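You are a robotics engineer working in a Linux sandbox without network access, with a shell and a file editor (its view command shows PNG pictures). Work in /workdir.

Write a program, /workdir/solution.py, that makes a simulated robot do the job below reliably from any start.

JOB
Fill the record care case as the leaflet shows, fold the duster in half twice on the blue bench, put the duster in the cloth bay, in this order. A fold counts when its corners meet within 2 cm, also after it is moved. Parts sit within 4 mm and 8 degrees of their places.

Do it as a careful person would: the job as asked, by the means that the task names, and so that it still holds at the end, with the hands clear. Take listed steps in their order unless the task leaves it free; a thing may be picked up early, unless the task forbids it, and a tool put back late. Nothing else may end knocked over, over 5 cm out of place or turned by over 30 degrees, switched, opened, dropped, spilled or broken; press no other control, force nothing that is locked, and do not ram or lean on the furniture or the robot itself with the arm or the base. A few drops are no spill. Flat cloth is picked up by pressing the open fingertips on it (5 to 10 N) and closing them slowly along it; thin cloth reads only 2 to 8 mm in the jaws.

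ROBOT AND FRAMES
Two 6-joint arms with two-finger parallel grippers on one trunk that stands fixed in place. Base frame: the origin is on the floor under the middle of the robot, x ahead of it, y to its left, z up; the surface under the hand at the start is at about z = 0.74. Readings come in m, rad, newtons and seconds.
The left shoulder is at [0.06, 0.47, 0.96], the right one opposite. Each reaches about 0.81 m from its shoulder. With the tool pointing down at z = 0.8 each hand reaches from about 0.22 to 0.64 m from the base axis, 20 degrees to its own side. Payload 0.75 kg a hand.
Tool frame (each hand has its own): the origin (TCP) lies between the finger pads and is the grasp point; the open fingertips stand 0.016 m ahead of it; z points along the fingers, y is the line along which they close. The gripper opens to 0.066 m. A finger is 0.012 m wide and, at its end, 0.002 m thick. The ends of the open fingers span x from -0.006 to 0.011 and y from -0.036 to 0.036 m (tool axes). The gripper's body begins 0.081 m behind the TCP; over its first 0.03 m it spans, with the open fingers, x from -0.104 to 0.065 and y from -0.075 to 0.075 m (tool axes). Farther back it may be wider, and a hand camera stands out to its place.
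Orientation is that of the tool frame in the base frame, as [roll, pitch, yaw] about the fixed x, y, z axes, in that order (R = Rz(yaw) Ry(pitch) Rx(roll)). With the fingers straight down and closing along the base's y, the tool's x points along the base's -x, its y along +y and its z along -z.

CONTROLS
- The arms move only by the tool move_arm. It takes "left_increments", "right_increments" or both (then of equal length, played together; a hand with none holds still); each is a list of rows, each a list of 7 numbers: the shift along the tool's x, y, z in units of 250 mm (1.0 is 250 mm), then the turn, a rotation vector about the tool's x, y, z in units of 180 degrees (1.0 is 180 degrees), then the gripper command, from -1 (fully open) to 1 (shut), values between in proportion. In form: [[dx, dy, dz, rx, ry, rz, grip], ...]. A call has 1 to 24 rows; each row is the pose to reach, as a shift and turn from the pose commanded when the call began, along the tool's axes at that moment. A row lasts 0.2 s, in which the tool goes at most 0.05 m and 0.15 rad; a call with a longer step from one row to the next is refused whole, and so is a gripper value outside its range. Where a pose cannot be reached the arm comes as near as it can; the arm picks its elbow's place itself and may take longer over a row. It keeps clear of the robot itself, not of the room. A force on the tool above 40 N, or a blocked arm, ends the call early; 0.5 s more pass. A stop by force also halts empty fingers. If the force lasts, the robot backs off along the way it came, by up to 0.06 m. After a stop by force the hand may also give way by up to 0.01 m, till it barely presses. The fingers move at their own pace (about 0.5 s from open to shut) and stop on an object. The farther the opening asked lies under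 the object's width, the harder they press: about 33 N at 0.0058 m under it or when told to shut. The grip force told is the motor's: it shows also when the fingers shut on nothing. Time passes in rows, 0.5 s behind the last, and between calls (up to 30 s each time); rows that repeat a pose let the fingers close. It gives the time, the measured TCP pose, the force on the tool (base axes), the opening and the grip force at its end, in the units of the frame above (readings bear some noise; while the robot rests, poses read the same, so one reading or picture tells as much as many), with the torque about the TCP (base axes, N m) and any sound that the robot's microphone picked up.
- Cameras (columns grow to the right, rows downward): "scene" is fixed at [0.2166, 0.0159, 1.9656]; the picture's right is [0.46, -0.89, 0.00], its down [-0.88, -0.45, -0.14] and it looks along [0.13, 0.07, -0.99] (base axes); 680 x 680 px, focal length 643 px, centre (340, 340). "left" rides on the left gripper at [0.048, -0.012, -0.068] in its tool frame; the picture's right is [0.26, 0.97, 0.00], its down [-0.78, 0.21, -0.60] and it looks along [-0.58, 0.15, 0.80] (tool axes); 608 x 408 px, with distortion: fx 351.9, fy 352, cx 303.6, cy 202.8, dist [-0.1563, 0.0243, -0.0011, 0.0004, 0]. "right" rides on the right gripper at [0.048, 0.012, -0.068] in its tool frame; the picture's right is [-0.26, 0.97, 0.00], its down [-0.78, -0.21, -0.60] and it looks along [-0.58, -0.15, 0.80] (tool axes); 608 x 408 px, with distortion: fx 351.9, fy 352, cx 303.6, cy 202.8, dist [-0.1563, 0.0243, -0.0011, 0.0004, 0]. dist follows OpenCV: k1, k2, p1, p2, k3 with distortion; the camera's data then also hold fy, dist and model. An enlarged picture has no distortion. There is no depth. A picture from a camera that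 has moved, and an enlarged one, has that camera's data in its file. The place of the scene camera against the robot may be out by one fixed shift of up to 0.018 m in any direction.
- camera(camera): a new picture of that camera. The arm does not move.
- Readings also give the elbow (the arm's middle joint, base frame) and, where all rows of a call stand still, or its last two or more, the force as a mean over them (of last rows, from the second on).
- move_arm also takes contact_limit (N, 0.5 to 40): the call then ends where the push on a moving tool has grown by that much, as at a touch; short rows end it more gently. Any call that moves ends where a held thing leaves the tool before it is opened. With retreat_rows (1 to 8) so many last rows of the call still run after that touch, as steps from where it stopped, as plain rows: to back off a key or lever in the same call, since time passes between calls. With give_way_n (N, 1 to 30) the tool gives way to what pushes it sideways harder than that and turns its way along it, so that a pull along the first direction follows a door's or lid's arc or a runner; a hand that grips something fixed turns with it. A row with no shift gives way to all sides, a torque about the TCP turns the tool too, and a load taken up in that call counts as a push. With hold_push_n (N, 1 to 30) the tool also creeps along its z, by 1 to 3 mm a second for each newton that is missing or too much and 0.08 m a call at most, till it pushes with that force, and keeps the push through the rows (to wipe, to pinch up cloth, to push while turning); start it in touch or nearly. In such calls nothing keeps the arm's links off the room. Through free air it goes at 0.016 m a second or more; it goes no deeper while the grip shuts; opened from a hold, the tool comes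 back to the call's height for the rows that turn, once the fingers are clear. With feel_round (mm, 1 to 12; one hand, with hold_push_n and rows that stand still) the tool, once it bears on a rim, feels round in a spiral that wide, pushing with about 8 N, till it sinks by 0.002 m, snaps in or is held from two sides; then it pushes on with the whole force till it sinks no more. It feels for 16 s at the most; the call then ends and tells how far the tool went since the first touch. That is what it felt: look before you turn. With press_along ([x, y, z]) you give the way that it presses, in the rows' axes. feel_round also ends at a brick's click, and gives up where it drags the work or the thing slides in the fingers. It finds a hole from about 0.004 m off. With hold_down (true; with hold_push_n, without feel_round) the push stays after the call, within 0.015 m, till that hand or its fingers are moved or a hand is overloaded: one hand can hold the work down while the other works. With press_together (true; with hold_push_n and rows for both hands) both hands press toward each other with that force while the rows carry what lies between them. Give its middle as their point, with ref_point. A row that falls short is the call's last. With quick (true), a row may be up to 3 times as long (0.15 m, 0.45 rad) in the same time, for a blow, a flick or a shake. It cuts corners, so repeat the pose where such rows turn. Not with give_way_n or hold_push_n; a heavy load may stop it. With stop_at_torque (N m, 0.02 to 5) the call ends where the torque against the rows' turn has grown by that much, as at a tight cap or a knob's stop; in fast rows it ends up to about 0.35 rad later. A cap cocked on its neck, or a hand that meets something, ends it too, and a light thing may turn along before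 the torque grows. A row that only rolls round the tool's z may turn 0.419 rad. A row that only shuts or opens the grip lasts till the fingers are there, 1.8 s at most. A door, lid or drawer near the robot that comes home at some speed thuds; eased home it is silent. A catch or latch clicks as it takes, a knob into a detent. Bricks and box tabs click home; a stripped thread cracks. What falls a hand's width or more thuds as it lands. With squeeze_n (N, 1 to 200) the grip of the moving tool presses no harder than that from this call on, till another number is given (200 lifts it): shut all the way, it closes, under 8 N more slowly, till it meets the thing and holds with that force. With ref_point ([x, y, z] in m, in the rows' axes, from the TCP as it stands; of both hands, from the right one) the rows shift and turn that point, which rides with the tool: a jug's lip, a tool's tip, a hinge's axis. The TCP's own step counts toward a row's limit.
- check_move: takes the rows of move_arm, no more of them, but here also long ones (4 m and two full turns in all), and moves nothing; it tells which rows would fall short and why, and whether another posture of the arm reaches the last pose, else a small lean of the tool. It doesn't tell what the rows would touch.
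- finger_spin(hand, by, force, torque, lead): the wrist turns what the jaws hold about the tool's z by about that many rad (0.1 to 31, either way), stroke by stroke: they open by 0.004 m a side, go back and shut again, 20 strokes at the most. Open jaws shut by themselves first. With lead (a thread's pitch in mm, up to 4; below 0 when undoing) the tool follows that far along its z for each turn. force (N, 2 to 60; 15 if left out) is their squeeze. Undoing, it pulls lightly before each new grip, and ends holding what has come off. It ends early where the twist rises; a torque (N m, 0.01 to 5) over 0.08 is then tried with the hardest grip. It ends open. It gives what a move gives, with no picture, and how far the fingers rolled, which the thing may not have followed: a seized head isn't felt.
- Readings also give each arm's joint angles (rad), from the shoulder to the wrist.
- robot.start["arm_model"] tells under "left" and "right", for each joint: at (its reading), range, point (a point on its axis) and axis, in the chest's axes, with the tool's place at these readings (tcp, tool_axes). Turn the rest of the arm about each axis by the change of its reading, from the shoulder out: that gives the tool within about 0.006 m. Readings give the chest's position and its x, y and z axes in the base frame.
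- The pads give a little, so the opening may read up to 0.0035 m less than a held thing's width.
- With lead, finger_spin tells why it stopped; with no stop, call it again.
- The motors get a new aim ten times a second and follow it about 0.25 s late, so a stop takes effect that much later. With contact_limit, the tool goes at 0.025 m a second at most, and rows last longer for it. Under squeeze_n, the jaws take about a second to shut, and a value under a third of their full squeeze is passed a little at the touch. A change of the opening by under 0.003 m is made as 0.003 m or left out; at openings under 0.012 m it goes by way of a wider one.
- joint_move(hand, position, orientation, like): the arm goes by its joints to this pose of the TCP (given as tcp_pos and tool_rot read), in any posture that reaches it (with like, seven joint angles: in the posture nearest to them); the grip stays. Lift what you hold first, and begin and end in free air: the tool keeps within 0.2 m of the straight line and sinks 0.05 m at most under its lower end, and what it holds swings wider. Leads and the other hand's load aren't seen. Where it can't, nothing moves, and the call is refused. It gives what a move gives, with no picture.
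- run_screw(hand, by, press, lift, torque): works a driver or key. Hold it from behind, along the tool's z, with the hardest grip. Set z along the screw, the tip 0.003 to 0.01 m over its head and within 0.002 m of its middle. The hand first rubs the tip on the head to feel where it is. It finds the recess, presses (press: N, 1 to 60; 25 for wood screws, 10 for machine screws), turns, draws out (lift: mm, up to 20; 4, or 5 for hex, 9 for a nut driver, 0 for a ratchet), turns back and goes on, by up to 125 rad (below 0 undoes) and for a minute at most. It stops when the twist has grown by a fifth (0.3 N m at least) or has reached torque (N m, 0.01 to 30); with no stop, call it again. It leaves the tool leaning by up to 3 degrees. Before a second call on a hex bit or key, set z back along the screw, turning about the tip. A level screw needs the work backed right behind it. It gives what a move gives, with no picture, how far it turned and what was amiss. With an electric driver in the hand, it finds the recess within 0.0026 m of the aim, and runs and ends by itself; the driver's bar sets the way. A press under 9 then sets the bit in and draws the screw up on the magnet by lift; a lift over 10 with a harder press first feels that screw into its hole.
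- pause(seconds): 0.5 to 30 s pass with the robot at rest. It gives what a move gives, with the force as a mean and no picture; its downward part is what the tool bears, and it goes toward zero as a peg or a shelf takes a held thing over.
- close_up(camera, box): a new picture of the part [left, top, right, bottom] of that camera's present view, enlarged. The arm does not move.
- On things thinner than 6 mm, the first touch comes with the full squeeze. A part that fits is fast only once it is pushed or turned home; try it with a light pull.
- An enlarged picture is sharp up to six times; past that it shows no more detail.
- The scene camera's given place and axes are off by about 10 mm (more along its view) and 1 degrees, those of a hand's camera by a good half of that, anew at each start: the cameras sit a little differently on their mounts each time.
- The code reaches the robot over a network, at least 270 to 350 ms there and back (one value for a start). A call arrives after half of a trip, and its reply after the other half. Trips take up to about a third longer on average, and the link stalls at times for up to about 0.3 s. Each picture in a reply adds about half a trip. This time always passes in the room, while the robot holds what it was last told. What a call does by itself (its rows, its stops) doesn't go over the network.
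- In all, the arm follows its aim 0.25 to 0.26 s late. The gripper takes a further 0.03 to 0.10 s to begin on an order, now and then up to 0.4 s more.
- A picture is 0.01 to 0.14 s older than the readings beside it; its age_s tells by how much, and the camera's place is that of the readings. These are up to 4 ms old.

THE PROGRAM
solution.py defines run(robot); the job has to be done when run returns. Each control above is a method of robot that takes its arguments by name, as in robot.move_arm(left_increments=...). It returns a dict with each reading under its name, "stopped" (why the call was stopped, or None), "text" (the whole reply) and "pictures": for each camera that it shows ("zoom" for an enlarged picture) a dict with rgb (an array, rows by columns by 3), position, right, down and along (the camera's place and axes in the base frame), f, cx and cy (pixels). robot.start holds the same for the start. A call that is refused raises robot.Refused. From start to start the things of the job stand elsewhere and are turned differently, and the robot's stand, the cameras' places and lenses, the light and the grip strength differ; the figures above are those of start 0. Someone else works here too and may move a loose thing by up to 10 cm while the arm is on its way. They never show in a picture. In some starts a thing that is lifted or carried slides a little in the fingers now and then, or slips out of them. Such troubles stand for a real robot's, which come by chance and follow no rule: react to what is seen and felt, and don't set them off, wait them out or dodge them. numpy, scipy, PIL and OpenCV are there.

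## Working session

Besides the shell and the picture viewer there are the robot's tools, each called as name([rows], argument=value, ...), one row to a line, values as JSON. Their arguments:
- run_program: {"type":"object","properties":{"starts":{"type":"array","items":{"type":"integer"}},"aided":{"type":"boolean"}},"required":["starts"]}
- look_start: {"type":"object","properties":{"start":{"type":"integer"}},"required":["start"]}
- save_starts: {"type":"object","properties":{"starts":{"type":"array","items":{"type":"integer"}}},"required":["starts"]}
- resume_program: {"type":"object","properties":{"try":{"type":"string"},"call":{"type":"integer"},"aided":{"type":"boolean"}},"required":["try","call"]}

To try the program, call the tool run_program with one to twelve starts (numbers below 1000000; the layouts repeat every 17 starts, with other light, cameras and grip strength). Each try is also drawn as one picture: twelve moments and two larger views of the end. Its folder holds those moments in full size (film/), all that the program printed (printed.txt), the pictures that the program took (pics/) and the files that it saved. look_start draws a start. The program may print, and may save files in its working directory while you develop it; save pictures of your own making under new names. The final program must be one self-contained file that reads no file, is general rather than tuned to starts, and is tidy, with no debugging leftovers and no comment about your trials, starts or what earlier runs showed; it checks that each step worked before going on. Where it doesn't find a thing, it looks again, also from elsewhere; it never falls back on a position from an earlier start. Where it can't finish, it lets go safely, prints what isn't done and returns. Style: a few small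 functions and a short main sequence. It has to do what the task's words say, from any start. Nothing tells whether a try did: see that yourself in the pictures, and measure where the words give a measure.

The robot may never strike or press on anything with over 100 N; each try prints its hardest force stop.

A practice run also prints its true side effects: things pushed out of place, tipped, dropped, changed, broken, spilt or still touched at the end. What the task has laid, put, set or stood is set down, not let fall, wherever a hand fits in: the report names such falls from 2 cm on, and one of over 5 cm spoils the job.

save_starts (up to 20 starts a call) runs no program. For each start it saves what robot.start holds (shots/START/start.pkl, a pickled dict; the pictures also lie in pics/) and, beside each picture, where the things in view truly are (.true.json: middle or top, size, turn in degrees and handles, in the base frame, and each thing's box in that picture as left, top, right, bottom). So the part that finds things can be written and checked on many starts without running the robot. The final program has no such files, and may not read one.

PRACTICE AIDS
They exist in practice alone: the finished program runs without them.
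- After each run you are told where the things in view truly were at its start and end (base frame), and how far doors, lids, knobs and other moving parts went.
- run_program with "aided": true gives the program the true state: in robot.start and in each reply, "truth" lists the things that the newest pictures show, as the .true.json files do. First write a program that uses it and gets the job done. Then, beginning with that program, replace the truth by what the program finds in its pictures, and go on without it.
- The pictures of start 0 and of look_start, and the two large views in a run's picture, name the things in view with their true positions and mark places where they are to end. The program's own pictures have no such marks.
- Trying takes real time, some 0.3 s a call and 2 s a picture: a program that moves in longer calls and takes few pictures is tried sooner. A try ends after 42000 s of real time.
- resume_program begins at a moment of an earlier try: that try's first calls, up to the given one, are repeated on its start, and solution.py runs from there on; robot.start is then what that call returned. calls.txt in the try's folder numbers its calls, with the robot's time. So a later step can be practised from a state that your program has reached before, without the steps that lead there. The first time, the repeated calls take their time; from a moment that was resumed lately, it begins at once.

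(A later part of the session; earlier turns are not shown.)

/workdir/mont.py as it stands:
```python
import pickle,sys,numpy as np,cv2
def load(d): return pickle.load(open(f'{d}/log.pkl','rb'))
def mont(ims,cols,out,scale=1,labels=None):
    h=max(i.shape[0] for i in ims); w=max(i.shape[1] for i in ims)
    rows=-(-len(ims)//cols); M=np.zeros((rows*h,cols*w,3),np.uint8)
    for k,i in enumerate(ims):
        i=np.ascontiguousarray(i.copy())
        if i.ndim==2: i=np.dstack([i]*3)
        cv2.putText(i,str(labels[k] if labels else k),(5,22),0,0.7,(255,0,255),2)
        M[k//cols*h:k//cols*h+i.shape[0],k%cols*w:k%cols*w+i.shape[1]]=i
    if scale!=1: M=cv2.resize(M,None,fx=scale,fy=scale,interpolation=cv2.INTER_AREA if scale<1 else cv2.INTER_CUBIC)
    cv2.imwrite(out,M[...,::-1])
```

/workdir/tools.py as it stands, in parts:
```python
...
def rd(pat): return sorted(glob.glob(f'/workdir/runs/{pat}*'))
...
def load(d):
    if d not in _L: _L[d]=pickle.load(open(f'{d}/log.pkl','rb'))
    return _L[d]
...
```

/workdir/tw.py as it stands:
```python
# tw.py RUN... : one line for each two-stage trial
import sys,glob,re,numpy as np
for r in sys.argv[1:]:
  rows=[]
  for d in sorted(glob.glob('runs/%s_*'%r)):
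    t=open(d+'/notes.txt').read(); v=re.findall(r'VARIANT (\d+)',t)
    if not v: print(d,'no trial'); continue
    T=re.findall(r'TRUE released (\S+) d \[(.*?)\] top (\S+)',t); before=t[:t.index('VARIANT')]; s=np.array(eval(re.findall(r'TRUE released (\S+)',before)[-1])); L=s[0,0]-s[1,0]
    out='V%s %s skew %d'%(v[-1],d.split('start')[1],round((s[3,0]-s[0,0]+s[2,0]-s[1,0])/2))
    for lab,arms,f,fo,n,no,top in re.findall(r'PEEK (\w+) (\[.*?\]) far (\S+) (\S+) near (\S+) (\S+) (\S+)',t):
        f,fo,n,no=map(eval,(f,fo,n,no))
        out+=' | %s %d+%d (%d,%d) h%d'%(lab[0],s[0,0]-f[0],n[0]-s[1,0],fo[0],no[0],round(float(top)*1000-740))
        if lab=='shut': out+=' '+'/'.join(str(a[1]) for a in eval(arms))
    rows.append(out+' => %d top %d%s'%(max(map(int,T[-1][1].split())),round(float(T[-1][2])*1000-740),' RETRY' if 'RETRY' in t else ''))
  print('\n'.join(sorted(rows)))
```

run_program(starts=[1752,1753,1755,1757,1758,1759,1769,1770,1772,1774,1775,1776], aided=true)

```text
start 1752: the program ran to its end; ended at 392 s after 169 calls; force stops 0; side effects: none; picture: runs/160_start1752/film.png
truly, at the start (base frame, m): wash bottle middle [0.651, -0.145, 0.788], turned -109.0 degrees; stylus fluid bottle middle [0.596, -0.24, 0.771], turned -86.0 degrees; record weight middle [0.619, -0.073, 0.762], turned -94.0 degrees; single adapter middle [0.542, -0.129, 0.754], turned -108.0 degrees; bubble level middle [0.643, -0.209, 0.753], turned -93.0 degrees; record brush middle [0.581, 0.018, 0.755], turned -45.0 degrees; spare stylus pod middle [0.547, -0.258, 0.756], turned -78.0 degrees; duster middle [0.47, 0.271, 0.742], its own corners [[0.301, 0.39, 0.741], [0.341, 0.115, 0.741], [0.637, 0.146, 0.741], [0.594, 0.438, 0.741]], 98%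 lying open; blue bench top [0.625, 0.1, 0.74], turned -90.0 degrees; cloth bay top [0.4, -0.071, 0.746], turned -90.0 degrees; record care case middle [0.4, -0.155, 0.755], turned -90.0 degrees
truly, at the end (base frame, m): wash bottle middle [0.651, -0.145, 0.788], turned -109.0 degrees; stylus fluid bottle middle [0.596, -0.24, 0.771], turned -86.0 degrees; stylus brush middle [0.539, -0.373, 0.761], turned -102.0 degrees; record weight middle [0.619, -0.073, 0.762], turned -94.0 degrees; single adapter middle [0.542, -0.129, 0.754], turned -108.0 degrees; bubble level middle [0.643, -0.209, 0.753], turned -93.0 degrees; record brush middle [0.581, 0.018, 0.755], turned -45.0 degrees; spare stylus pod middle [0.547, -0.258, 0.756], turned -78.0 degrees; duster middle [0.343, 0.154, 0.746], its own corners [[0.275, 0.22, 0.741], [0.269, 0.22, 0.743], [0.269, 0.224, 0.742], [0.269, 0.216, 0.741]], 25% lying open; blue bench top [0.625, 0.1, 0.74], turned -90.0 degrees; cloth bay top [0.4, -0.071, 0.746], turned -90.0 degrees

start 1753: the program ran to its end; ended at 405 s after 173 calls; force stops 0; side effects: none; picture: runs/160_start1753/film.png
truly, at the start (base frame, m): wash bottle middle [0.595, -0.103, 0.788], turned -98.0 degrees; stylus fluid bottle middle [0.651, -0.127, 0.771], turned -69.0 degrees; stylus brush middle [0.581, -0.349, 0.761], turned -61.0 degrees; record weight middle [0.64, -0.028, 0.762], turned -97.0 degrees; single adapter middle [0.561, -0.18, 0.754], turned -74.0 degrees; bubble level middle [0.638, -0.187, 0.753], turned -108.0 degrees; record brush middle [0.568, 0.007, 0.755], turned -88.0 degrees; spare stylus pod middle [0.586, -0.261, 0.756], turned -70.0 degrees; duster middle [0.47, 0.271, 0.742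], its own corners [[0.301, 0.39, 0.741], [0.341, 0.115, 0.741], [0.637, 0.146, 0.741], [0.594, 0.439, 0.741]], 98% lying open; blue bench top [0.625, 0.1, 0.74], turned -90.0 degrees; cloth bay top [0.4, -0.071, 0.746], turned -90.0 degrees; record care case middle [0.4, -0.155, 0.755], turned -90.0 degrees
truly, at the end (base frame, m): wash bottle middle [0.595, -0.103, 0.788], turned -98.0 degrees; stylus fluid bottle middle [0.651, -0.127, 0.771], turned -69.0 degrees; stylus brush middle [0.581, -0.349, 0.761], turned -61.0 degrees; record weight middle [0.64, -0.028, 0.762], turned -97.0 degrees; single adapter middle [0.561, -0.18, 0.754], turned -74.0 degrees; bubble level middle [0.638, -0.187, 0.753], turned -108.0 degrees; record brush middle [0.568, 0.007, 0.755], turned -88.0 degrees; spare stylus pod middle [0.586, -0.261, 0.756], turned -70.0 degrees; duster middle [0.349, 0.141, 0.757], its own corners [[0.317, 0.207, 0.741], [0.278, 0.218, 0.741], [0.288, 0.141, 0.741], [0.393, 0.131, 0.74]], 22% lying open; blue bench top [0.625, 0.1, 0.74], turned -90.0 degrees; cloth bay top [0.4, -0.071, 0.746], turned -90.0 degrees

start 1755: the program ran to its end; ended at 403 s after 175 calls; force stops 0; side effects: none; picture: runs/160_start1755/film.png
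truly, at the start (base frame, m): wash bottle middle [0.652, -0.155, 0.788], turned -71.0 degrees; stylus fluid bottle middle [0.706, -0.163, 0.771], turned -68.0 degrees; stylus brush middle [0.587, -0.321, 0.761], turned -76.0 degrees; record weight middle [0.635, -0.062, 0.762], turned -55.0 degrees; single adapter middle [0.554, -0.172, 0.754], turned -95.0 degrees; bubble level middle [0.549, -0.273, 0.753], turned -105.0 degrees; record brush middle [0.542, -0.004, 0.755], turned -98.0 degrees; spare stylus pod middle [0.63, -0.255, 0.756], turned -56.0 degrees; duster middle [0.47, 0.271, 0.742], its own corners [[0.301, 0.39, 0.741], [0.341, 0.115, 0.741], [0.637, 0.146, 0.741], [0.594, 0.438, 0.741]], 98% lying open; blue bench top [0.625, 0.1, 0.74], turned -90.0 degrees; cloth bay top [0.4, -0.071, 0.746], turned -90.0 degrees; record care case middle [0.4, -0.155, 0.755], turned -90.0 degrees
truly, at the end (base frame, m): wash bottle middle [0.652, -0.155, 0.788], turned -71.0 degrees; stylus fluid bottle middle [0.706, -0.163, 0.771], turned -68.0 degrees; stylus brush middle [0.587, -0.321, 0.761], turned -76.0 degrees; record weight middle [0.635, -0.062, 0.762], turned -55.0 degrees; single adapter middle [0.554, -0.172, 0.754], turned -95.0 degrees; bubble level middle [0.549, -0.273, 0.753], turned -105.0 degrees; record brush middle [0.542, -0.004, 0.755], turned -98.0 degrees; spare stylus pod middle [0.63, -0.255, 0.756], turned -56.0 degrees; duster middle [0.345, 0.151, 0.742], its own corners [[0.274, 0.215, 0.741], [0.27, 0.219, 0.743], [0.269, 0.221, 0.742], [0.27, 0.215, 0.742]], 27% lying open; blue bench top [0.625, 0.1, 0.74], turned -90.0 degrees; cloth bay top [0.4, -0.071, 0.746], turned -90.0 degrees

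start 1757: the program ran to its end; ended at 393 s after 169 calls; force stops 0; side effects: none; picture: runs/160_start1757/film.png
truly, at the start (base frame, m): wash bottle middle [0.654, -0.119, 0.788], turned -104.0 degrees; stylus fluid bottle middle [0.691, -0.203, 0.771], turned -108.0 degrees; stylus brush middle [0.551, -0.305, 0.761], turned -102.0 degrees; record weight middle [0.633, -0.048, 0.762], turned -87.0 degrees; single adapter middle [0.566, -0.146, 0.754], turned -69.0 degrees; bubble level middle [0.608, -0.239, 0.753], turned -111.0 degrees; record brush middle [0.546, -0.042, 0.755], turned -100.0 degrees; spare stylus pod middle [0.548, -0.225, 0.756], turned -54.0 degrees; duster middle [0.47, 0.271, 0.742], its own corners [[0.301, 0.39, 0.741], [0.341, 0.115, 0.741], [0.637, 0.146, 0.741], [0.594, 0.439, 0.741]], 98% lying open; blue bench top [0.625, 0.1, 0.74], turned -90.0 degrees; cloth bay top [0.4, -0.071, 0.746], turned -90.0 degrees
truly, at the end (base frame, m): wash bottle middle [0.654, -0.119, 0.788], turned -104.0 degrees; stylus fluid bottle middle [0.691, -0.203, 0.771], turned -108.0 degrees; stylus brush middle [0.551, -0.305, 0.761], turned -102.0 degrees; record weight middle [0.633, -0.048, 0.762], turned -87.0 degrees; single adapter middle [0.566, -0.146, 0.754], turned -69.0 degrees; bubble level middle [0.608, -0.239, 0.753], turned -111.0 degrees; record brush middle [0.546, -0.042, 0.755], turned -100.0 degrees; spare stylus pod middle [0.548, -0.225, 0.756], turned -54.0 degrees; duster middle [0.342, 0.152, 0.742], its own corners [[0.275, 0.223, 0.741], [0.27, 0.22, 0.743], [0.27, 0.222, 0.742], [0.272, 0.222, 0.741]], 24% lying open; blue bench top [0.625, 0.1, 0.74], turned -90.0 degrees; cloth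 bay top [0.4, -0.071, 0.746], turned -90.0 degrees

start 1758: the program ran to its end; ended at 153 s after 61 calls; force stops 3, the hardest at 40 N; side effects: none; picture: runs/160_start1758/film.png
truly, at the start (base frame, m): wash bottle middle [0.683, -0.301, 0.788], turned -70.0 degrees; stylus fluid bottle middle [0.623, -0.301, 0.771], turned -59.0 degrees; stylus brush middle [0.65, -0.492, 0.761], turned -99.0 degrees; record weight middle [0.635, -0.212, 0.762], turned -78.0 degrees; single adapter middle [0.541, -0.311, 0.754], turned -95.0 degrees; bubble level middle [0.613, -0.451, 0.753], turned -89.0 degrees; record brush middle [0.543, -0.22, 0.755], turned -88.0 degrees; spare stylus pod middle [0.684, -0.413, 0.756], turned -61.0 degrees; duster middle [0.47, 0.071, 0.742], its own corners [[0.301, 0.19, 0.741], [0.341, -0.085, 0.741], [0.637, -0.054, 0.741], [0.594, 0.238, 0.741]], 98% lying open; blue bench top [0.625, -0.1, 0.74], turned -90.0 degrees; cloth bay top [0.4, -0.271, 0.746], turned -90.0 degrees; record care case middle [0.4, -0.355, 0.755], turned -90.0 degrees
truly, at the end (base frame, m): wash bottle middle [0.683, -0.301, 0.788], turned -70.0 degrees; stylus fluid bottle middle [0.623, -0.301, 0.771], turned -59.0 degrees; stylus brush middle [0.65, -0.492, 0.761], turned -99.0 degrees; record weight middle [0.635, -0.212, 0.762], turned -78.0 degrees; single adapter middle [0.541, -0.311, 0.754], turned -95.0 degrees; bubble level middle [0.613, -0.451, 0.753], turned -89.0 degrees; record brush middle [0.543, -0.22, 0.755], turned -88.0 degrees; spare stylus pod middle [0.684, -0.413, 0.756], turned -61.0 degrees; duster middle [0.47, 0.071, 0.742], its own corners [[0.301, 0.19, 0.741], [0.341, -0.085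, 0.741], [0.637, -0.054, 0.741], [0.594, 0.238, 0.741]], 98% lying open; blue bench top [0.625, -0.1, 0.74], turned -90.0 degrees; cloth bay top [0.4, -0.271, 0.746], turned -90.0 degrees; record care case middle [0.4, -0.355, 0.755], turned -90.0 degrees

start 1759: the program ran to its end; ended at 404 s after 172 calls; force stops 0; side effects: none; picture: runs/160_start1759/film.png
truly, at the start (base frame, m): wash bottle middle [0.616, -0.142, 0.788], turned -70.0 degrees; stylus fluid bottle middle [0.6, -0.244, 0.771], turned -57.0 degrees; stylus brush middle [0.507, -0.371, 0.761], turned -93.0 degrees; record weight middle [0.55, -0.088, 0.762], turned -85.0 degrees; single adapter middle [0.551, -0.167, 0.754], turned -82.0 degrees; bubble level middle [0.548, -0.248, 0.753], turned -85.0 degrees; record brush middle [0.567, 0.009, 0.755], turned -91.0 degrees; spare stylus pod middle [0.62, -0.322, 0.756], turned -108.0 degrees; duster middle [0.47, 0.271, 0.742], its own corners [[0.301, 0.39, 0.741], [0.341, 0.115, 0.741], [0.637, 0.146, 0.741], [0.594, 0.438, 0.741]], 98% lying open; blue bench top [0.625, 0.1, 0.74], turned -90.0 degrees; cloth bay top [0.4, -0.071, 0.746], turned -90.0 degrees; record care case middle [0.4, -0.155, 0.755], turned -90.0 degrees
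truly, at the end (base frame, m): wash bottle middle [0.616, -0.142, 0.788], turned -70.0 degrees; stylus fluid bottle middle [0.6, -0.244, 0.771], turned -57.0 degrees; stylus brush middle [0.507, -0.371, 0.761], turned -93.0 degrees; record weight middle [0.55, -0.088, 0.762], turned -85.0 degrees; single adapter middle [0.551, -0.167, 0.754], turned -82.0 degrees; bubble level middle [0.548, -0.248, 0.753], turned -85.0 degrees; record brush middle [0.567, 0.009, 0.755], turned -91.0 degrees; spare stylus pod middle [0.62, -0.322, 0.756], turned -108.0 degrees; duster middle [0.34, 0.156, 0.742], its own corners [[0.271, 0.228, 0.741], [0.268, 0.224, 0.744], [0.268, 0.227, 0.742], [0.27, 0.227, 0.741]], 26% lying open; blue bench top [0.625, 0.1, 0.74], turned -90.0 degrees; cloth bay top [0.4, -0.071, 0.746], turned -90.0 degrees

start 1769: the program ran to its end; ended at 399 s after 171 calls; force stops 0; side effects: none; picture: runs/160_start1769/film.png
truly, at the start (base frame, m): wash bottle middle [0.651, -0.145, 0.788], turned -109.0 degrees; stylus fluid bottle middle [0.596, -0.24, 0.771], turned -86.0 degrees; stylus brush middle [0.539, -0.373, 0.761], turned -102.0 degrees; record weight middle [0.619, -0.073, 0.762], turned -94.0 degrees; single adapter middle [0.542, -0.129, 0.754], turned -108.0 degrees; bubble level middle [0.643, -0.209, 0.753], turned -93.0 degrees; record brush middle [0.581, 0.018, 0.755], turned -45.0 degrees; spare stylus pod middle [0.547, -0.258, 0.756], turned -78.0 degrees; duster middle [0.47, 0.271, 0.742], its own corners [[0.301, 0.39, 0.741], [0.341, 0.115, 0.741], [0.637, 0.146, 0.741], [0.594, 0.438, 0.741]], 98% lying open; blue bench top [0.625, 0.1, 0.74], turned -90.0 degrees; cloth bay top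 [0.4, -0.071, 0.746], turned -90.0 degrees; record care case middle [0.4, -0.155, 0.755], turned -90.0 degrees
truly, at the end (base frame, m): wash bottle middle [0.651, -0.145, 0.788], turned -109.0 degrees; stylus fluid bottle middle [0.596, -0.24, 0.771], turned -86.0 degrees; stylus brush middle [0.539, -0.373, 0.761], turned -102.0 degrees; record weight middle [0.619, -0.073, 0.762], turned -94.0 degrees; single adapter middle [0.542, -0.129, 0.754], turned -108.0 degrees; bubble level middle [0.643, -0.209, 0.753], turned -93.0 degrees; record brush middle [0.581, 0.018, 0.755], turned -45.0 degrees; spare stylus pod middle [0.547, -0.258, 0.756], turned -78.0 degrees; duster middle [0.346, 0.152, 0.742], its own corners [[0.278, 0.225, 0.741], [0.274, 0.22, 0.744], [0.274, 0.222, 0.742], [0.275, 0.222, 0.741]], 27% lying open; blue bench top [0.625, 0.1, 0.74], turned -90.0 degrees; cloth bay top [0.4, -0.071, 0.746], turned -90.0 degrees

start 1770: the program ran to its end; ended at 386 s after 173 calls; force stops 0; side effects: none; picture: runs/160_start1770/film.png
truly, at the start (base frame, m): wash bottle middle [0.595, -0.103, 0.788], turned -98.0 degrees; stylus fluid bottle middle [0.651, -0.128, 0.771], turned -69.0 degrees; stylus brush middle [0.581, -0.349, 0.761], turned -61.0 degrees; record weight middle [0.64, -0.028, 0.762], turned -97.0 degrees; single adapter middle [0.561, -0.18, 0.754], turned -74.0 degrees; bubble level middle [0.638, -0.187, 0.753], turned -108.0 degrees; record brush middle [0.568, 0.007, 0.755], turned -88.0 degrees; spare stylus pod middle [0.586, -0.261, 0.756], turned -70.0 degrees; duster middle [0.47, 0.271, 0.742], its own corners [[0.301, 0.39, 0.741], [0.341, 0.115, 0.741], [0.637, 0.146, 0.741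], [0.594, 0.438, 0.741]], 98% lying open; blue bench top [0.625, 0.1, 0.74], turned -90.0 degrees; cloth bay top [0.4, -0.071, 0.746], turned -90.0 degrees; record care case middle [0.4, -0.155, 0.755], turned -90.0 degrees
truly, at the end (base frame, m): wash bottle middle [0.595, -0.103, 0.788], turned -98.0 degrees; stylus fluid bottle middle [0.651, -0.128, 0.771], turned -69.0 degrees; stylus brush middle [0.581, -0.349, 0.761], turned -61.0 degrees; record weight middle [0.64, -0.028, 0.762], turned -97.0 degrees; single adapter middle [0.561, -0.18, 0.754], turned -74.0 degrees; bubble level middle [0.638, -0.187, 0.753], turned -108.0 degrees; record brush middle [0.568, 0.007, 0.755], turned -88.0 degrees; spare stylus pod middle [0.586, -0.261, 0.756], turned -70.0 degrees; duster middle [0.34, 0.154, 0.743], its own corners [[0.273, 0.223, 0.741], [0.271, 0.225, 0.744], [0.271, 0.228, 0.742], [0.271, 0.224, 0.742]], 26% lying open; blue bench top [0.625, 0.1, 0.74], turned -90.0 degrees; cloth bay top [0.4, -0.071, 0.746], turned -90.0 degrees

start 1772: the program ran to its end; ended at 389 s after 169 calls; force stops 0; side effects: none; picture: runs/160_start1772/film.png
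truly, at the start (base frame, m): wash bottle middle [0.652, -0.155, 0.788], turned -71.0 degrees; stylus fluid bottle middle [0.706, -0.163, 0.771], turned -68.0 degrees; stylus brush middle [0.587, -0.321, 0.761], turned -76.0 degrees; record weight middle [0.635, -0.062, 0.762], turned -55.0 degrees; single adapter middle [0.554, -0.172, 0.754], turned -95.0 degrees; bubble level middle [0.549, -0.273, 0.753], turned -105.0 degrees; record brush middle [0.542, -0.004, 0.755], turned -98.0 degrees; spare stylus pod middle [0.63, -0.255, 0.756], turned -56.0 degrees; duster middle [0.47, 0.271, 0.742], its own corners [[0.301, 0.39, 0.741], [0.341, 0.115, 0.741], [0.637, 0.146, 0.741], [0.594, 0.438, 0.741]], 98% lying open; blue bench top [0.625, 0.1, 0.74], turned -90.0 degrees; cloth bay top [0.4, -0.071, 0.746], turned -90.0 degrees; record care case middle [0.4, -0.155, 0.755], turned -90.0 degrees
truly, at the end (base frame, m): wash bottle middle [0.652, -0.155, 0.788], turned -71.0 degrees; stylus fluid bottle middle [0.706, -0.163, 0.771], turned -68.0 degrees; stylus brush middle [0.587, -0.321, 0.761], turned -76.0 degrees; record weight middle [0.635, -0.062, 0.762], turned -55.0 degrees; single adapter middle [0.554, -0.172, 0.754], turned -95.0 degrees; bubble level middle [0.549, -0.273, 0.753], turned -105.0 degrees; record brush middle [0.542, -0.004, 0.755], turned -98.0 degrees; spare stylus pod middle [0.63, -0.255, 0.756], turned -56.0 degrees; duster middle [0.344, 0.154, 0.743], its own corners [[0.274, 0.227, 0.741], [0.269, 0.22, 0.743], [0.268, 0.222, 0.741], [0.269, 0.214, 0.741]], 26% lying open; blue bench top [0.625, 0.1, 0.74], turned -90.0 degrees; cloth bay top [0.4, -0.071, 0.746], turned -90.0 degrees

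start 1774: the program ran to its end; ended at 400 s after 175 calls; force stops 0; side effects: none; picture: runs/160_start1774/film.png
truly, at the start (base frame, m): wash bottle middle [0.654, -0.119, 0.788], turned -104.0 degrees; stylus fluid bottle middle [0.691, -0.204, 0.771], turned -108.0 degrees; stylus brush middle [0.551, -0.305, 0.761], turned -102.0 degrees; record weight middle [0.633, -0.049, 0.762], turned -87.0 degrees; single adapter middle [0.566, -0.147, 0.754], turned -69.0 degrees; bubble level middle [0.608, -0.239, 0.753], turned -111.0 degrees; record brush middle [0.545, -0.042, 0.755], turned -100.0 degrees; spare stylus pod middle [0.548, -0.225, 0.756], turned -54.0 degrees; duster middle [0.47, 0.271, 0.742], its own corners [[0.301, 0.39, 0.741], [0.341, 0.115, 0.741], [0.637, 0.146, 0.741], [0.594, 0.438, 0.741]], 98% lying open; blue bench top [0.625, 0.1, 0.74], turned -90.0 degrees; cloth bay top [0.4, -0.071, 0.746], turned -90.0 degrees; record care case middle [0.4, -0.155, 0.755], turned -90.0 degrees
truly, at the end (base frame, m): wash bottle middle [0.654, -0.119, 0.788], turned -104.0 degrees; stylus fluid bottle middle [0.691, -0.204, 0.771], turned -108.0 degrees; stylus brush middle [0.551, -0.305, 0.761], turned -102.0 degrees; record weight middle [0.633, -0.049, 0.762], turned -87.0 degrees; single adapter middle [0.566, -0.147, 0.754], turned -69.0 degrees; bubble level middle [0.608, -0.239, 0.753], turned -111.0 degrees; record brush middle [0.545, -0.042, 0.755], turned -100.0 degrees; spare stylus pod middle [0.548, -0.225, 0.756], turned -54.0 degrees; duster middle [0.343, 0.153, 0.746], its own corners [[0.283, 0.222, 0.741], [0.271, 0.222, 0.744], [0.27, 0.225, 0.742], [0.27, 0.222, 0.741]], 25% lying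 open; blue bench top [0.625, 0.1, 0.74], turned -90.0 degrees; cloth bay top [0.4, -0.071, 0.746], turned -90.0 degrees

start 1775: the program ran to its end; ended at 391 s after 174 calls; force stops 0; side effects: none; picture: runs/160_start1775/film.png
truly, at the start (base frame, m): wash bottle middle [0.683, -0.301, 0.788], turned -70.0 degrees; stylus fluid bottle middle [0.623, -0.301, 0.771], turned -59.0 degrees; stylus brush middle [0.65, -0.492, 0.761], turned -99.0 degrees; record weight middle [0.635, -0.212, 0.762], turned -78.0 degrees; single adapter middle [0.541, -0.311, 0.754], turned -95.0 degrees; bubble level middle [0.613, -0.451, 0.753], turned -89.0 degrees; record brush middle [0.543, -0.22, 0.755], turned -88.0 degrees; spare stylus pod middle [0.684, -0.413, 0.756], turned -61.0 degrees; duster middle [0.47, 0.071, 0.742], its own corners [[0.301, 0.19, 0.741], [0.341, -0.085, 0.741], [0.637, -0.054, 0.741], [0.594, 0.238, 0.741]], 98% lying open; blue bench top [0.625, -0.1, 0.74], turned -90.0 degrees; cloth bay top [0.4, -0.271, 0.746], turned -90.0 degrees; record care case middle [0.4, -0.355, 0.755], turned -90.0 degrees
truly, at the end (base frame, m): wash bottle middle [0.683, -0.301, 0.788], turned -70.0 degrees; stylus fluid bottle middle [0.623, -0.301, 0.771], turned -59.0 degrees; stylus brush middle [0.65, -0.492, 0.761], turned -99.0 degrees; record weight middle [0.635, -0.212, 0.762], turned -78.0 degrees; single adapter middle [0.541, -0.311, 0.754], turned -95.0 degrees; bubble level middle [0.613, -0.451, 0.753], turned -89.0 degrees; record brush middle [0.543, -0.22, 0.755], turned -88.0 degrees; spare stylus pod middle [0.684, -0.413, 0.756], turned -61.0 degrees; duster middle [0.351, 0.137, 0.742], its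 own corners [[0.281, 0.209, 0.741], [0.278, 0.203, 0.744], [0.279, 0.205, 0.742], [0.279, 0.207, 0.741]], 27% lying open; blue bench top [0.625, -0.1, 0.74], turned -90.0 degrees; cloth bay top [0.4, -0.271, 0.746], turned -90.0 degrees; record care case middle [0.4, -0.355, 0.755], turned -90.0 degrees

start 1776: the program ran to its end; ended at 405 s after 171 calls; force stops 0; side effects: none; picture: runs/160_start1776/film.png
truly, at the start (base frame, m): wash bottle middle [0.616, -0.142, 0.788], turned -70.0 degrees; stylus fluid bottle middle [0.6, -0.244, 0.771], turned -57.0 degrees; stylus brush middle [0.507, -0.371, 0.761], turned -93.0 degrees; record weight middle [0.55, -0.088, 0.762], turned -85.0 degrees; single adapter middle [0.551, -0.167, 0.754], turned -82.0 degrees; bubble level middle [0.548, -0.248, 0.753], turned -85.0 degrees; record brush middle [0.567, 0.009, 0.755], turned -91.0 degrees; spare stylus pod middle [0.62, -0.322, 0.756], turned -108.0 degrees; duster middle [0.47, 0.271, 0.742], its own corners [[0.301, 0.39, 0.741], [0.341, 0.115, 0.741], [0.637, 0.146, 0.741], [0.594, 0.438, 0.741]], 98% lying open; blue bench top [0.625, 0.1, 0.74], turned -90.0 degrees; cloth bay top [0.4, -0.071, 0.746], turned -90.0 degrees; record care case middle [0.4, -0.155, 0.755], turned -90.0 degrees
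truly, at the end (base frame, m): wash bottle middle [0.616, -0.142, 0.788], turned -70.0 degrees; stylus fluid bottle middle [0.6, -0.244, 0.771], turned -57.0 degrees; stylus brush middle [0.507, -0.371, 0.761], turned -93.0 degrees; record weight middle [0.55, -0.088, 0.762], turned -85.0 degrees; single adapter middle [0.551, -0.167, 0.754], turned -82.0 degrees; bubble level middle [0.548, -0.248, 0.753], turned -85.0 degrees; record brush middle [0.567, 0.009, 0.755], turned -91.0 degrees; spare stylus pod middle [0.62, -0.322, 0.756], turned -108.0 degrees; duster middle [0.344, 0.154, 0.742], its own corners [[0.274, 0.223, 0.741], [0.27, 0.219, 0.744], [0.269, 0.22, 0.742], [0.27, 0.22, 0.741]], 27% lying open; blue bench top [0.625, 0.1, 0.74], turned -90.0 degrees; cloth bay top [0.4, -0.071, 0.746], turned -90.0 degrees
```

```bash
cd /workdir; python3 tw.py 160
```

```text
runs/160_start1758 no trial
V0 1752 skew 2 | h 8+11 (3,1) h17 | w 7+10 (3,1) h16 | s 18+19 (5,1) h23 1.9/3.0 => 8 top 24
V0 1753 skew -2 | h 8+7 (-2,-3) h17 | w 9+8 (-2,-3) h20 | s 19+25 (7,-10) h17 1.9/1.6 => 144 top 43
V0 1759 skew 0 | h 9+11 (1,-3) h18 | w 9+10 (0,-3) h20 | s 15+20 (1,-2) h22 4.2/3.2 => 6 top 12
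V0 1770 skew -2 | h 8+9 (-1,-2) h16 | w 8+9 (-2,-2) h19 | s 18+18 (0,-3) h24 1.7/2.6 => 5 top 22
V0 1775 skew -1 | h 6+12 (-1,-2) h17 | w 8+11 (-1,-1) h20 | s 15+21 (0,-2) h22 4.3/3.4 => 7 top 11
V0 1776 skew 0 | h 7+11 (0,-1) h18 | w 7+11 (0,-1) h19 | s 14+21 (0,-2) h26 3.8/3.0 => 6 top 13
V1 1755 skew 0 | h 10+7 (0,-1) h17 | w 10+7 (1,-1) h18 | s 18+22 (4,-3) h26 4.1/2.7 => 8 top 14
V1 1757 skew -2 | h 8+12 (-1,-2) h16 | w 7+11 (-1,-2) h19 | s 13+23 (1,-2) h25 2.4/2.6 => 6 top 14
V1 1769 skew 0 | h 7+10 (1,1) h19 | w 7+10 (2,1) h20 | s 14+21 (2,-1) h23 2.6/3.2 => 7 top 12
V1 1772 skew 0 | h 10+8 (1,0) h18 | w 9+8 (0,-1) h20 | s 15+20 (1,-2) h24 2.4/3.2 => 14 top 20
V1 1774 skew -1 | h 9+9 (0,-2) h17 | w 9+6 (0,-2) h15 | s 14+22 (1,-3) h25 1.6/3.2 => 13 top 18
```

```bash
cd /workdir && cut -c1-220 runs/160_start1758/notes.txt | tail -30; tail -22 runs/160_start1758/calls.txt | cut -c1-200; grep -E "PEEK|pressed" runs/160_start1753/notes.txt | cut -c1-200
```

```text
[49 124] case [ 0.4132 -0.3951  0.74  ] 0.01883884451619123
[50 124] PACKED
[59 150] REPLY joint_move stopped (left hand): the force on the tool passed its limit at 40 N (the readings are from after the stop); the commanded pose is now the measured one
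[60 152] REPLY joint_move stopped (left hand): the force on the tool passed its limit at 40 N (the readings are from after the stop); the commanded pose is now the measured one
[61 153] REPLY joint_move stopped (left hand): the force on the tool passed its limit at 40 N (the readings are from after the stop); the commanded pose is now the measured one
[61 153] cpu 7.336748353
40 102.0 s move_arm
41 103.2 s move_arm
42 103.5 s camera
43 108.0 s move_arm
44 108.4 s camera
45 114.5 s move_arm
46 118.1 s move_arm
47 118.5 s camera
48 123.2 s move_arm
49 124.2 s joint_move
50 124.5 s close_up
51 126.6 s camera
52 132.5 s move_arm
53 134.7 s move_arm
54 135.1 s camera
55 138.3 s move_arm
56 138.7 s camera
57 144.6 s move_arm
58 148.5 s move_arm
59 150.1 s joint_move
60 151.6 s joint_move
61 153.1 s joint_move
[59 145] pressed [('l', '[0,0,2]', 'roll', np.float64(0.002), 'lean', 0.0, 12.0)]
[77 198] pressed [('r', '[2,2,2]', 'roll', np.float64(-0.001), 'lean', 0.51, 16.0), ('l', '[2,0,3]', 'roll', np.float64(-0.008), 'lean', -0.0, 24.0)]
[122 316] pressed [('r', '[0,1,2]', 'roll', np.float64(0.001), 'lean', 0.56, 23.0), ('l', '[1,0,1]', 'roll', np.float64(-0.004), 'lean', -0.26, 27.0)]
[130 323] PEEK held [('r', 41.0, 27), ('l', 41.6, 31)] far [174,374] [-2,0] near [-107,365] [-3,-1] 0.757
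[134 328] PEEK wave [('r', 40.2, -3), ('l', 40.8, -2)] far [173,371] [-2,0] near [-106,365] [-3,0] 0.76
[137 338] pressed [('r', '[2,1,2]', 'roll', np.float64(0.004), 'lean', 0.56, 28.0), ('l', '[1,0,1]', 'roll', np.float64(-0.002), 'lean', -0.25, 32.0)]
[157 361] PEEK shut [('r', 1.9, -2), ('l', 1.6, -1)] far [163,372] [7,-8] near [-89,375] [-10,-3] 0.757
```

View /workdir/runs/160_start1758/film.png

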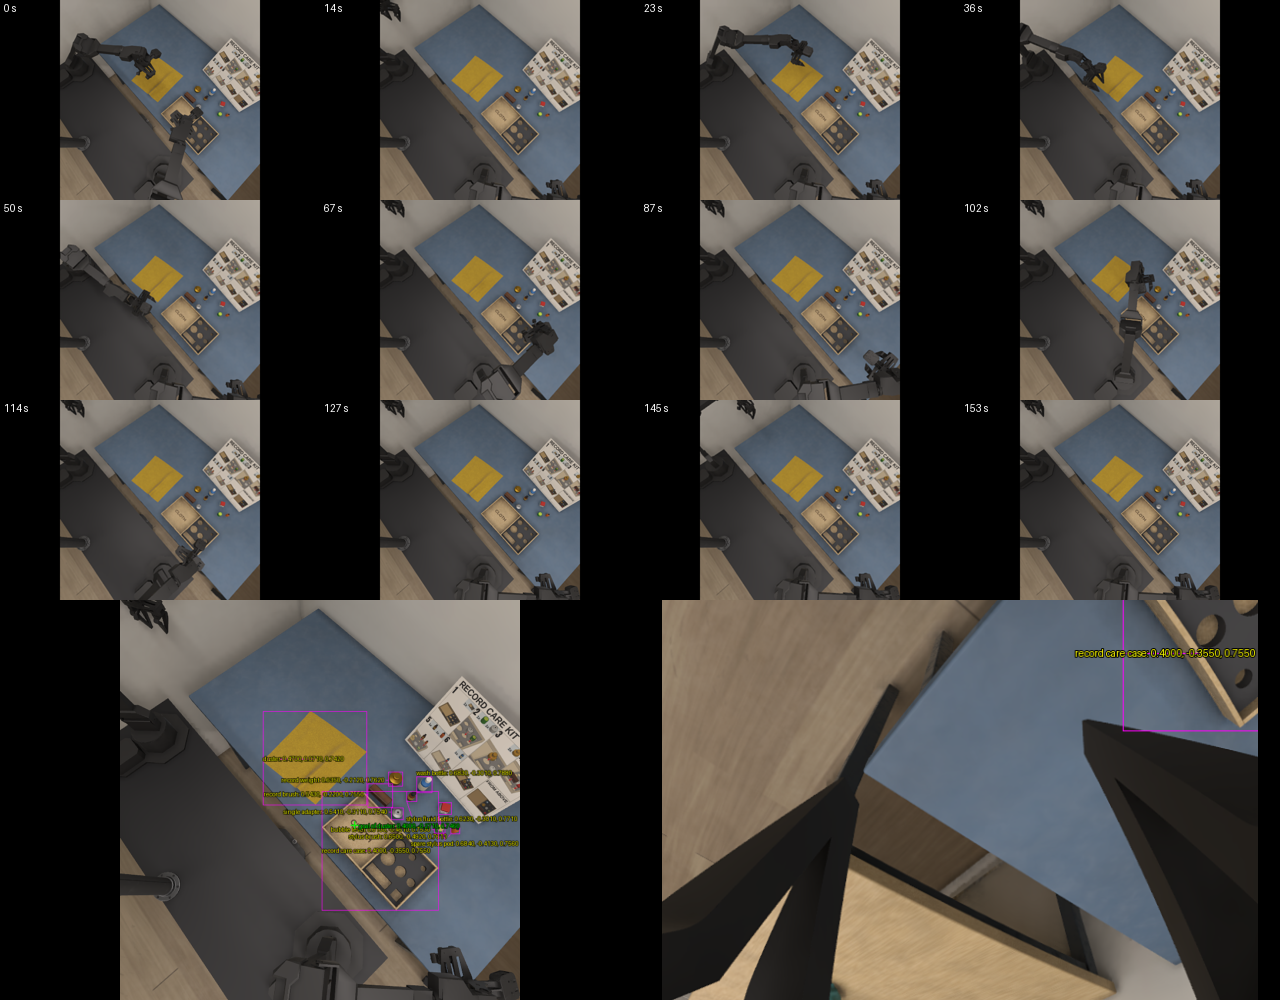

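```bash
cd /workdir && sed -n '200,330p' src/30_arm.py; python3 - <<'EOF'
from tools import *
D=load(rd('160_start1758')[-1])
for l in D['log']:
    if l['n']<=6 or l['n']>=51 or l['call']=='joint_move':
        print({k:(np.round(v,3).tolist() if isinstance(v,(list,np.ndarray)) else v) for k,v in l.items() if k in('n','call','left_tcp_pos','left_force','stopped','left_elbow')} if 'left_tcp_pos' in l else (l['n'],l['call'],list(l.keys()))) 
EOF
```

```text
def parking_poses(arm, eye):
    """Poses at the robot's side, those first in which the arm hides least of the bench from this eye."""
    out, shoulder = np.sign(arm.shoulder[1, 3]), arm.shoulder[:3, 3]
    rays = unit(lift(grid(np.arange(0.28, 0.72, 0.02), np.arange(-0.55, 0.45, 0.02)), BENCH) - eye)

    def hiding(T):
        q = arm.joints(T)
        elbow = shoulder + apply(pose(turn=(0, 0, q[0])) @ pose(turn=(0, q[1] + CRANK, 0)), (0, 0, UPPER))
        joints = [shoulder, elbow, apply(T, (0, 0, -HAND)), T[:3, 3]]
        links = np.linspace(joints[:-1], joints[1:], 8).reshape(-1, 3)
        return np.mean(np.linalg.norm(np.cross(rays[:, None], links - eye), axis=-1).min(1) < 0.055) + 0.02 * abs(q[0])

    spots = [np.array([ahead, 0.24 * out, 0.04]) for ahead in np.linspace(0.2, -0.3, 6)]
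    return sorted([tool(shoulder + spot, bearing(spot) - 0.28 * out) for spot in spots], key=hiding)


def viewpoints(arm, case, count):
    """Poses from which the hand camera sees the case, as unlike in their joint angles as can be."""
    mount, options = arm.mount[:3, 3], []
    middle, sight = apply(case, (0, -0.07, FOAM)), unit(np.array([-0.42, mount[1], 0.9]))
    for yaw, tilt, roll in product(np.radians(np.arange(-120, 121, 10)), np.arange(-0.45, 0.7, 0.18), (-0.35, 0, 0.35)):
        turned = tool((0, 0, 0), yaw, tilt) @ pose(turn=roll * sight)
        for distance in np.arange(0.22, 0.8, 0.06):
            T = pose(middle - apply(turned, mount + distance * sight)) @ turned
            if 0.25 < T[0, 3] < middle[0] + 0.1 and SAFE < T[2, 3] < SAFE + 0.2 and arm.reaches(T) and arm.joints(T)[4] < 1.9:
                options.append((distance + 0.1 * abs(tilt + 0.2), T))
    if len(options) < count:
        raise Unfinished("the %s hand has no view of the case" % arm.side)
    options.sort(key=lambda option: option[0])
    poses = [T for cost, T in options if cost < options[0][0] + 0.18]
    angles, chosen = np.array([arm.joints(T) for T in poses]) * (2, 3, 2, 1.5, 1.5, 0.6), [0]
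    while len(chosen) < count:
        chosen.append(np.linalg.norm(angles[:, None] - angles[chosen], axis=-1).min(1).argmax())
    order = [chosen.pop(0)]
    while chosen:
        order.append(chosen.pop(np.linalg.norm(angles[chosen] - angles[order[-1]], axis=1).argmin()))
    return [poses[k] for k in order]


def solve_errors(arm, case, sightings):
    """Set the arm's errors to those that best explain how its camera saw the case."""
    def misfit(errors):
        arm.errors = errors
        gaps = [root @ twist(inv(arm.eye(told) @ seen) @ case) for told, seen, root in sightings]
        return np.r_[np.ravel(gaps), errors / ERROR_SIGMA]

    arm.errors = least_squares(misfit, arm.errors, loss="soft_l1", f_scale=3, x_scale=ERROR_SIGMA, max_nfev=12).x


def sight_case(view, guess):
    """The case as the camera sees it, with the weight of that sighting; None if it is not found."""
    seen, share, information = fit_case(view, guess)
    if share < 0.7:
        return None
    spread = np.linalg.inv(information + np.eye(6)) + np.diag(np.repeat([1.5e-4, 4e-4], 3) ** 2)
    return view.told, inv(view.T) @ seen, np.linalg.cholesky(np.linalg.inv(spread)).T


def calibrate(arm, case, count=8):
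    """Find the arm's errors from pictures of the case."""
    views, sightings, mounts = [], [], []
    for T in viewpoints(arm, case, count):
        with suppress(Retry):
            arm.swing(T)
        told = arm.told
        views.append(arm.look())
        mounts.append(twist(inv(told) @ views[-1].told))
        guess = case if len(sightings) > 2 else match_case(views[-1], case[:2, 3], 0.09, heading(case) + np.arange(-0.2, 0.21, 0.05))
        sightings += filter(None, [sight_case(views[-1], guess)])
        if sightings:
            solve_errors(arm, case, sightings)
    arm.mount = pose(*np.median(mounts, axis=0).reshape(2, 3))
    for view in views:
        view.T = arm.eye(view.told)
    sightings = list(filter(None, [sight_case(view, case) for view in views]))
    if len(sightings) < 5:
        raise Unfinished("the %s hand's camera did not find the case" % arm.side)
    solve_errors(arm, case, sightings)
    arm.bench = np.median([view.bench for view in views], axis=0)
(1, 'move_arm', ['n', 'call', 'kw', 'r'])
(2, 'move_arm', ['n', 'call', 'kw', 'r'])
(3, 'joint_move', ['n', 'call', 'kw', 'r'])
(4, 'move_arm', ['n', 'call', 'kw', 'r'])
(5, 'joint_move', ['n', 'call', 'kw', 'r'])
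(6, 'camera', ['n', 'call', 'kw', 'r'])
(27, 'joint_move', ['n', 'call', 'kw', 'r'])
(49, 'joint_move', ['n', 'call', 'kw', 'r'])
(51, 'camera', ['n', 'call', 'kw', 'r'])
(52, 'move_arm', ['n', 'call', 'kw', 'r'])
(53, 'move_arm', ['n', 'call', 'kw', 'r'])
(54, 'camera', ['n', 'call', 'kw', 'r'])
(55, 'move_arm', ['n', 'call', 'kw', 'r'])
(56, 'camera', ['n', 'call', 'kw', 'r'])
(57, 'move_arm', ['n', 'call', 'kw', 'r'])
(58, 'move_arm', ['n', 'call', 'kw', 'r'])
(59, 'joint_move', ['n', 'call', 'kw', 'r'])
(60, 'joint_move', ['n', 'call', 'kw', 'r'])
(61, 'joint_move', ['n', 'call', 'kw', 'r'])
```

```bash
cd /workdir && python3 - <<'EOF'
from tools import *
D=load(rd('160_start1758')[-1])
for l in D['log']:
    if (l['n']<=3 or l['n']>=51 or l['n'] in(26,27)) and 'left_tcp_pos' in l['r']:
        r=l['r']; print(l['n'],l['call'],np.round(l['kw'].get('position',[]),3),np.round(r['left_tcp_pos'],3),np.round(r['left_force']),np.round(r['left_joint angles'],2),np.round(r['left_elbow'],2),str(r['stopped'])[:30])
EOF
grep -n "def park" -A14 src/*.py | grep -v parking_poses | tail -16; grep -n "def look_at" -A22 src/*.py
```

```text
1 move_arm [] [0.351 0.668 1.01 ] [10.  7.  2.] [-0.61 -0.01  0.    1.75  0.03  1.41 -0.11] [0.11 0.5  1.26] None
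2 move_arm [] [0.26  0.71  0.996] [ 1.  0. -1.] [-0.89 -0.12  0.    1.93  0.03  1.35 -0.3 ] [0.07 0.49 1.26] None
3 joint_move [0.26 0.71 1.  ] [0.259 0.71  0.996] [-2. -1. -1.] [-0.88 -0.12  0.    1.93  0.    1.35 -0.28] [0.07 0.49 1.26] None
26 move_arm [] [0.304 0.726 0.998] [ 24. -29.   4.] [-0.82 -0.01  0.    1.79  0.01  1.34 -0.42] [0.1  0.51 1.26] None
27 joint_move [0.268 0.758 0.995] [0.304 0.726 0.998] [ 22. -32.   7.] [-0.82 -0.01  0.    1.79  0.01  1.34 -0.42] [0.1  0.51 1.26] None
52 move_arm [] [0.332 0.16  1.124] [-9. 11. -8.] [ 0.87  0.26  0.    1.02 -0.04  1.91  0.07] [0.15 0.37 1.24] None
53 move_arm [] [0.262 0.109 1.138] [ -5.  11. -10.] [ 1.08  0.3   0.    0.9  -0.04  2.    0.13] [0.13 0.34 1.23] None
55 move_arm [] [0.178 0.073 1.16 ] [-1.  4. -5.] [ 1.31  0.26  0.    0.88 -0.06  1.96  0.75] [0.1  0.34 1.24] None
57 move_arm [] [0.442 0.494 1.068] [14.  0.  5.] [-0.05  0.04  0.    1.5  -0.02  1.54 -0.02] [0.13 0.47 1.26] None
58 move_arm [] [0.307 0.726 1.004] [4. 1. 1.] [-0.81 -0.02  0.    1.78  0.01  1.34 -0.42] [0.1  0.51 1.26] None
59 joint_move [0.268 0.758 0.995] [0.306 0.726 1.003] [-2. -4. -1.] [-0.81 -0.02  0.    1.78  0.02  1.34 -0.42] [0.1  0.51 1.26] stopped (left hand): the force
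60 joint_move [0.268 0.758 0.995] [0.306 0.725 1.003] [-0. -3.  0.] [-0.82 -0.02  0.    1.78  0.02  1.34 -0.42] [0.1  0.51 1.26] stopped (left hand): the force
61 joint_move [0.268 0.758 0.995] [0.306 0.725 1.003] [-1. -3.  0.] [-0.82 -0.02  0.    1.78  0.03  1.34 -0.42] [0.1  0.51 1.26] stopped (left hand): the force
--
src/50_pack.py:33:def park(scene, arm):
src/50_pack.py-34-    persist(travel, scene, arm, arm.parking)
src/50_pack.py-35-    persist(arm.jump, arm.parking)
src/50_pack.py-36-
src/50_pack.py-37-
src/50_pack.py-38-def look_at(scene, arm, point, distance, turn):
src/50_pack.py-39-    """A view of a point between the open fingertips, from as nearly above as the hand gets; None if it cannot."""
src/50_pack.py-40-    mount, arm.grip = arm.mount[:3, 3], OPEN
src/50_pack.py-41-    for tilt in np.arange(-0.25, 0.9, 0.05):
src/50_pack.py-42-        turned = tool((0, 0, 0), bearing(point - arm.foot[:3, 3]) + turn, tilt)
src/50_pack.py-43-        T = pose(point - apply(turned, mount + distance * unit(PAD - mount))) @ turned
src/50_pack.py-44-        if arm.reaches(T) and arm.joints(T)[2] > 0.7:
src/50_pack.py-45-            persist(travel, scene, arm, T)
src/50_pack.py-46-            return arm.look()
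src/50_pack.py-47-    return None
src/50_pack.py:38:def look_at(scene, arm, point, distance, turn):
src/50_pack.py-39-    """A view of a point between the open fingertips, from as nearly above as the hand gets; None if it cannot."""
src/50_pack.py-40-    mount, arm.grip = arm.mount[:3, 3], OPEN
src/50_pack.py-41-    for tilt in np.arange(-0.25, 0.9, 0.05):
src/50_pack.py-42-        turned = tool((0, 0, 0), bearing(point - arm.foot[:3, 3]) + turn, tilt)
src/50_pack.py-43-        T = pose(point - apply(turned, mount + distance * unit(PAD - mount))) @ turned
src/50_pack.py-44-        if arm.reaches(T) and arm.joints(T)[2] > 0.7:
src/50_pack.py-45-            persist(travel, scene, arm, T)
src/50_pack.py-46-            return arm.look()
src/50_pack.py-47-    return None
src/50_pack.py-48-
src/50_pack.py-49-
src/50_pack.py-50-def inspect(scene, arms, part, wide):
src/50_pack.py-51-    """Look from close by how a part has come to rest, as the wide view alone cannot tell its height nor always its side."""
src/50_pack.py-52-    guess = scene.places[part]
src/50_pack.py-53-    middle = apply(guess, part.middle)
src/50_pack.py-54-    arm, ray = min(arms, key=lambda arm: np.linalg.norm(arm.foot[:3, 3] - middle)), wide.T[:3, 3] - middle
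src/50_pack.py-55-    if view := look_at(scene, arm, middle, 0.2, 0):
src/50_pack.py-56-        rolls = QUARTER_TURN * np.array([(0, 0, 0), (1, 0, 0), (2, 0, 0), (3, 0, 0), (0, 1, 0), (0, 3, 0)])
src/50_pack.py-57-        guesses = [pose(z * ray / ray[2]) @ about(middle, (0, 0, yaw)) @ guess @ about(part.middle, roll)
src/50_pack.py-58-                   for z, yaw, roll in product(np.arange(-0.016, 0.035, 0.008), (0, -0.3, 0.3), rolls)]
src/50_pack.py-59-        T, match = max((fit_part(view, part, T, 0.006, 0.2, 0.005, [wide]) for T in guesses), key=lambda fit: fit[1])
src/50_pack.py-60-        T = fit_part(view, part, T, 0.003, 0.1, 0.003, [wide])[0]
```

```bash
cd /workdir && python3 - <<'EOF'
from tools import *
import glob
out=[]
for d in sorted(glob.glob('runs/15[1-9]_*')+glob.glob('runs/160_*')):
    try: D=load(d)
    except Exception as e: continue
    P={}
    for l in D['log']:
        if l['call']=='joint_move' and 'left_force' in l['r']:
            h=l['kw']['hand']; P.setdefault(h,[]).append((np.round(l['kw']['position'],2).tolist(),np.linalg.norm(l['r'][h+'_force'])))
    out.append((d[5:],)+tuple((P[h][0][0],round(max(f for p,f in P[h]))) for h in P))
import collections
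for h in (1,2):
    c=collections.defaultdict(list)
    for o in out: c[str(o[h][0])].append(o[h][1])
    for k in sorted(c): print(k,len(c[k]),sorted(c[k])[-8:])
EOF
```

```text
[0.06, 0.71, 1.0] 2 [6, 7]
[0.26, 0.71, 1.0] 79 [9, 9, 9, 9, 11, 11, 22, 40]
[-0.24, -0.71, 1.0] 4 [6, 6, 7, 9]
[0.16, -0.71, 1.0] 1 [6]
[0.26, -0.71, 1.0] 76 [8, 8, 8, 8, 9, 9, 9, 10]
```

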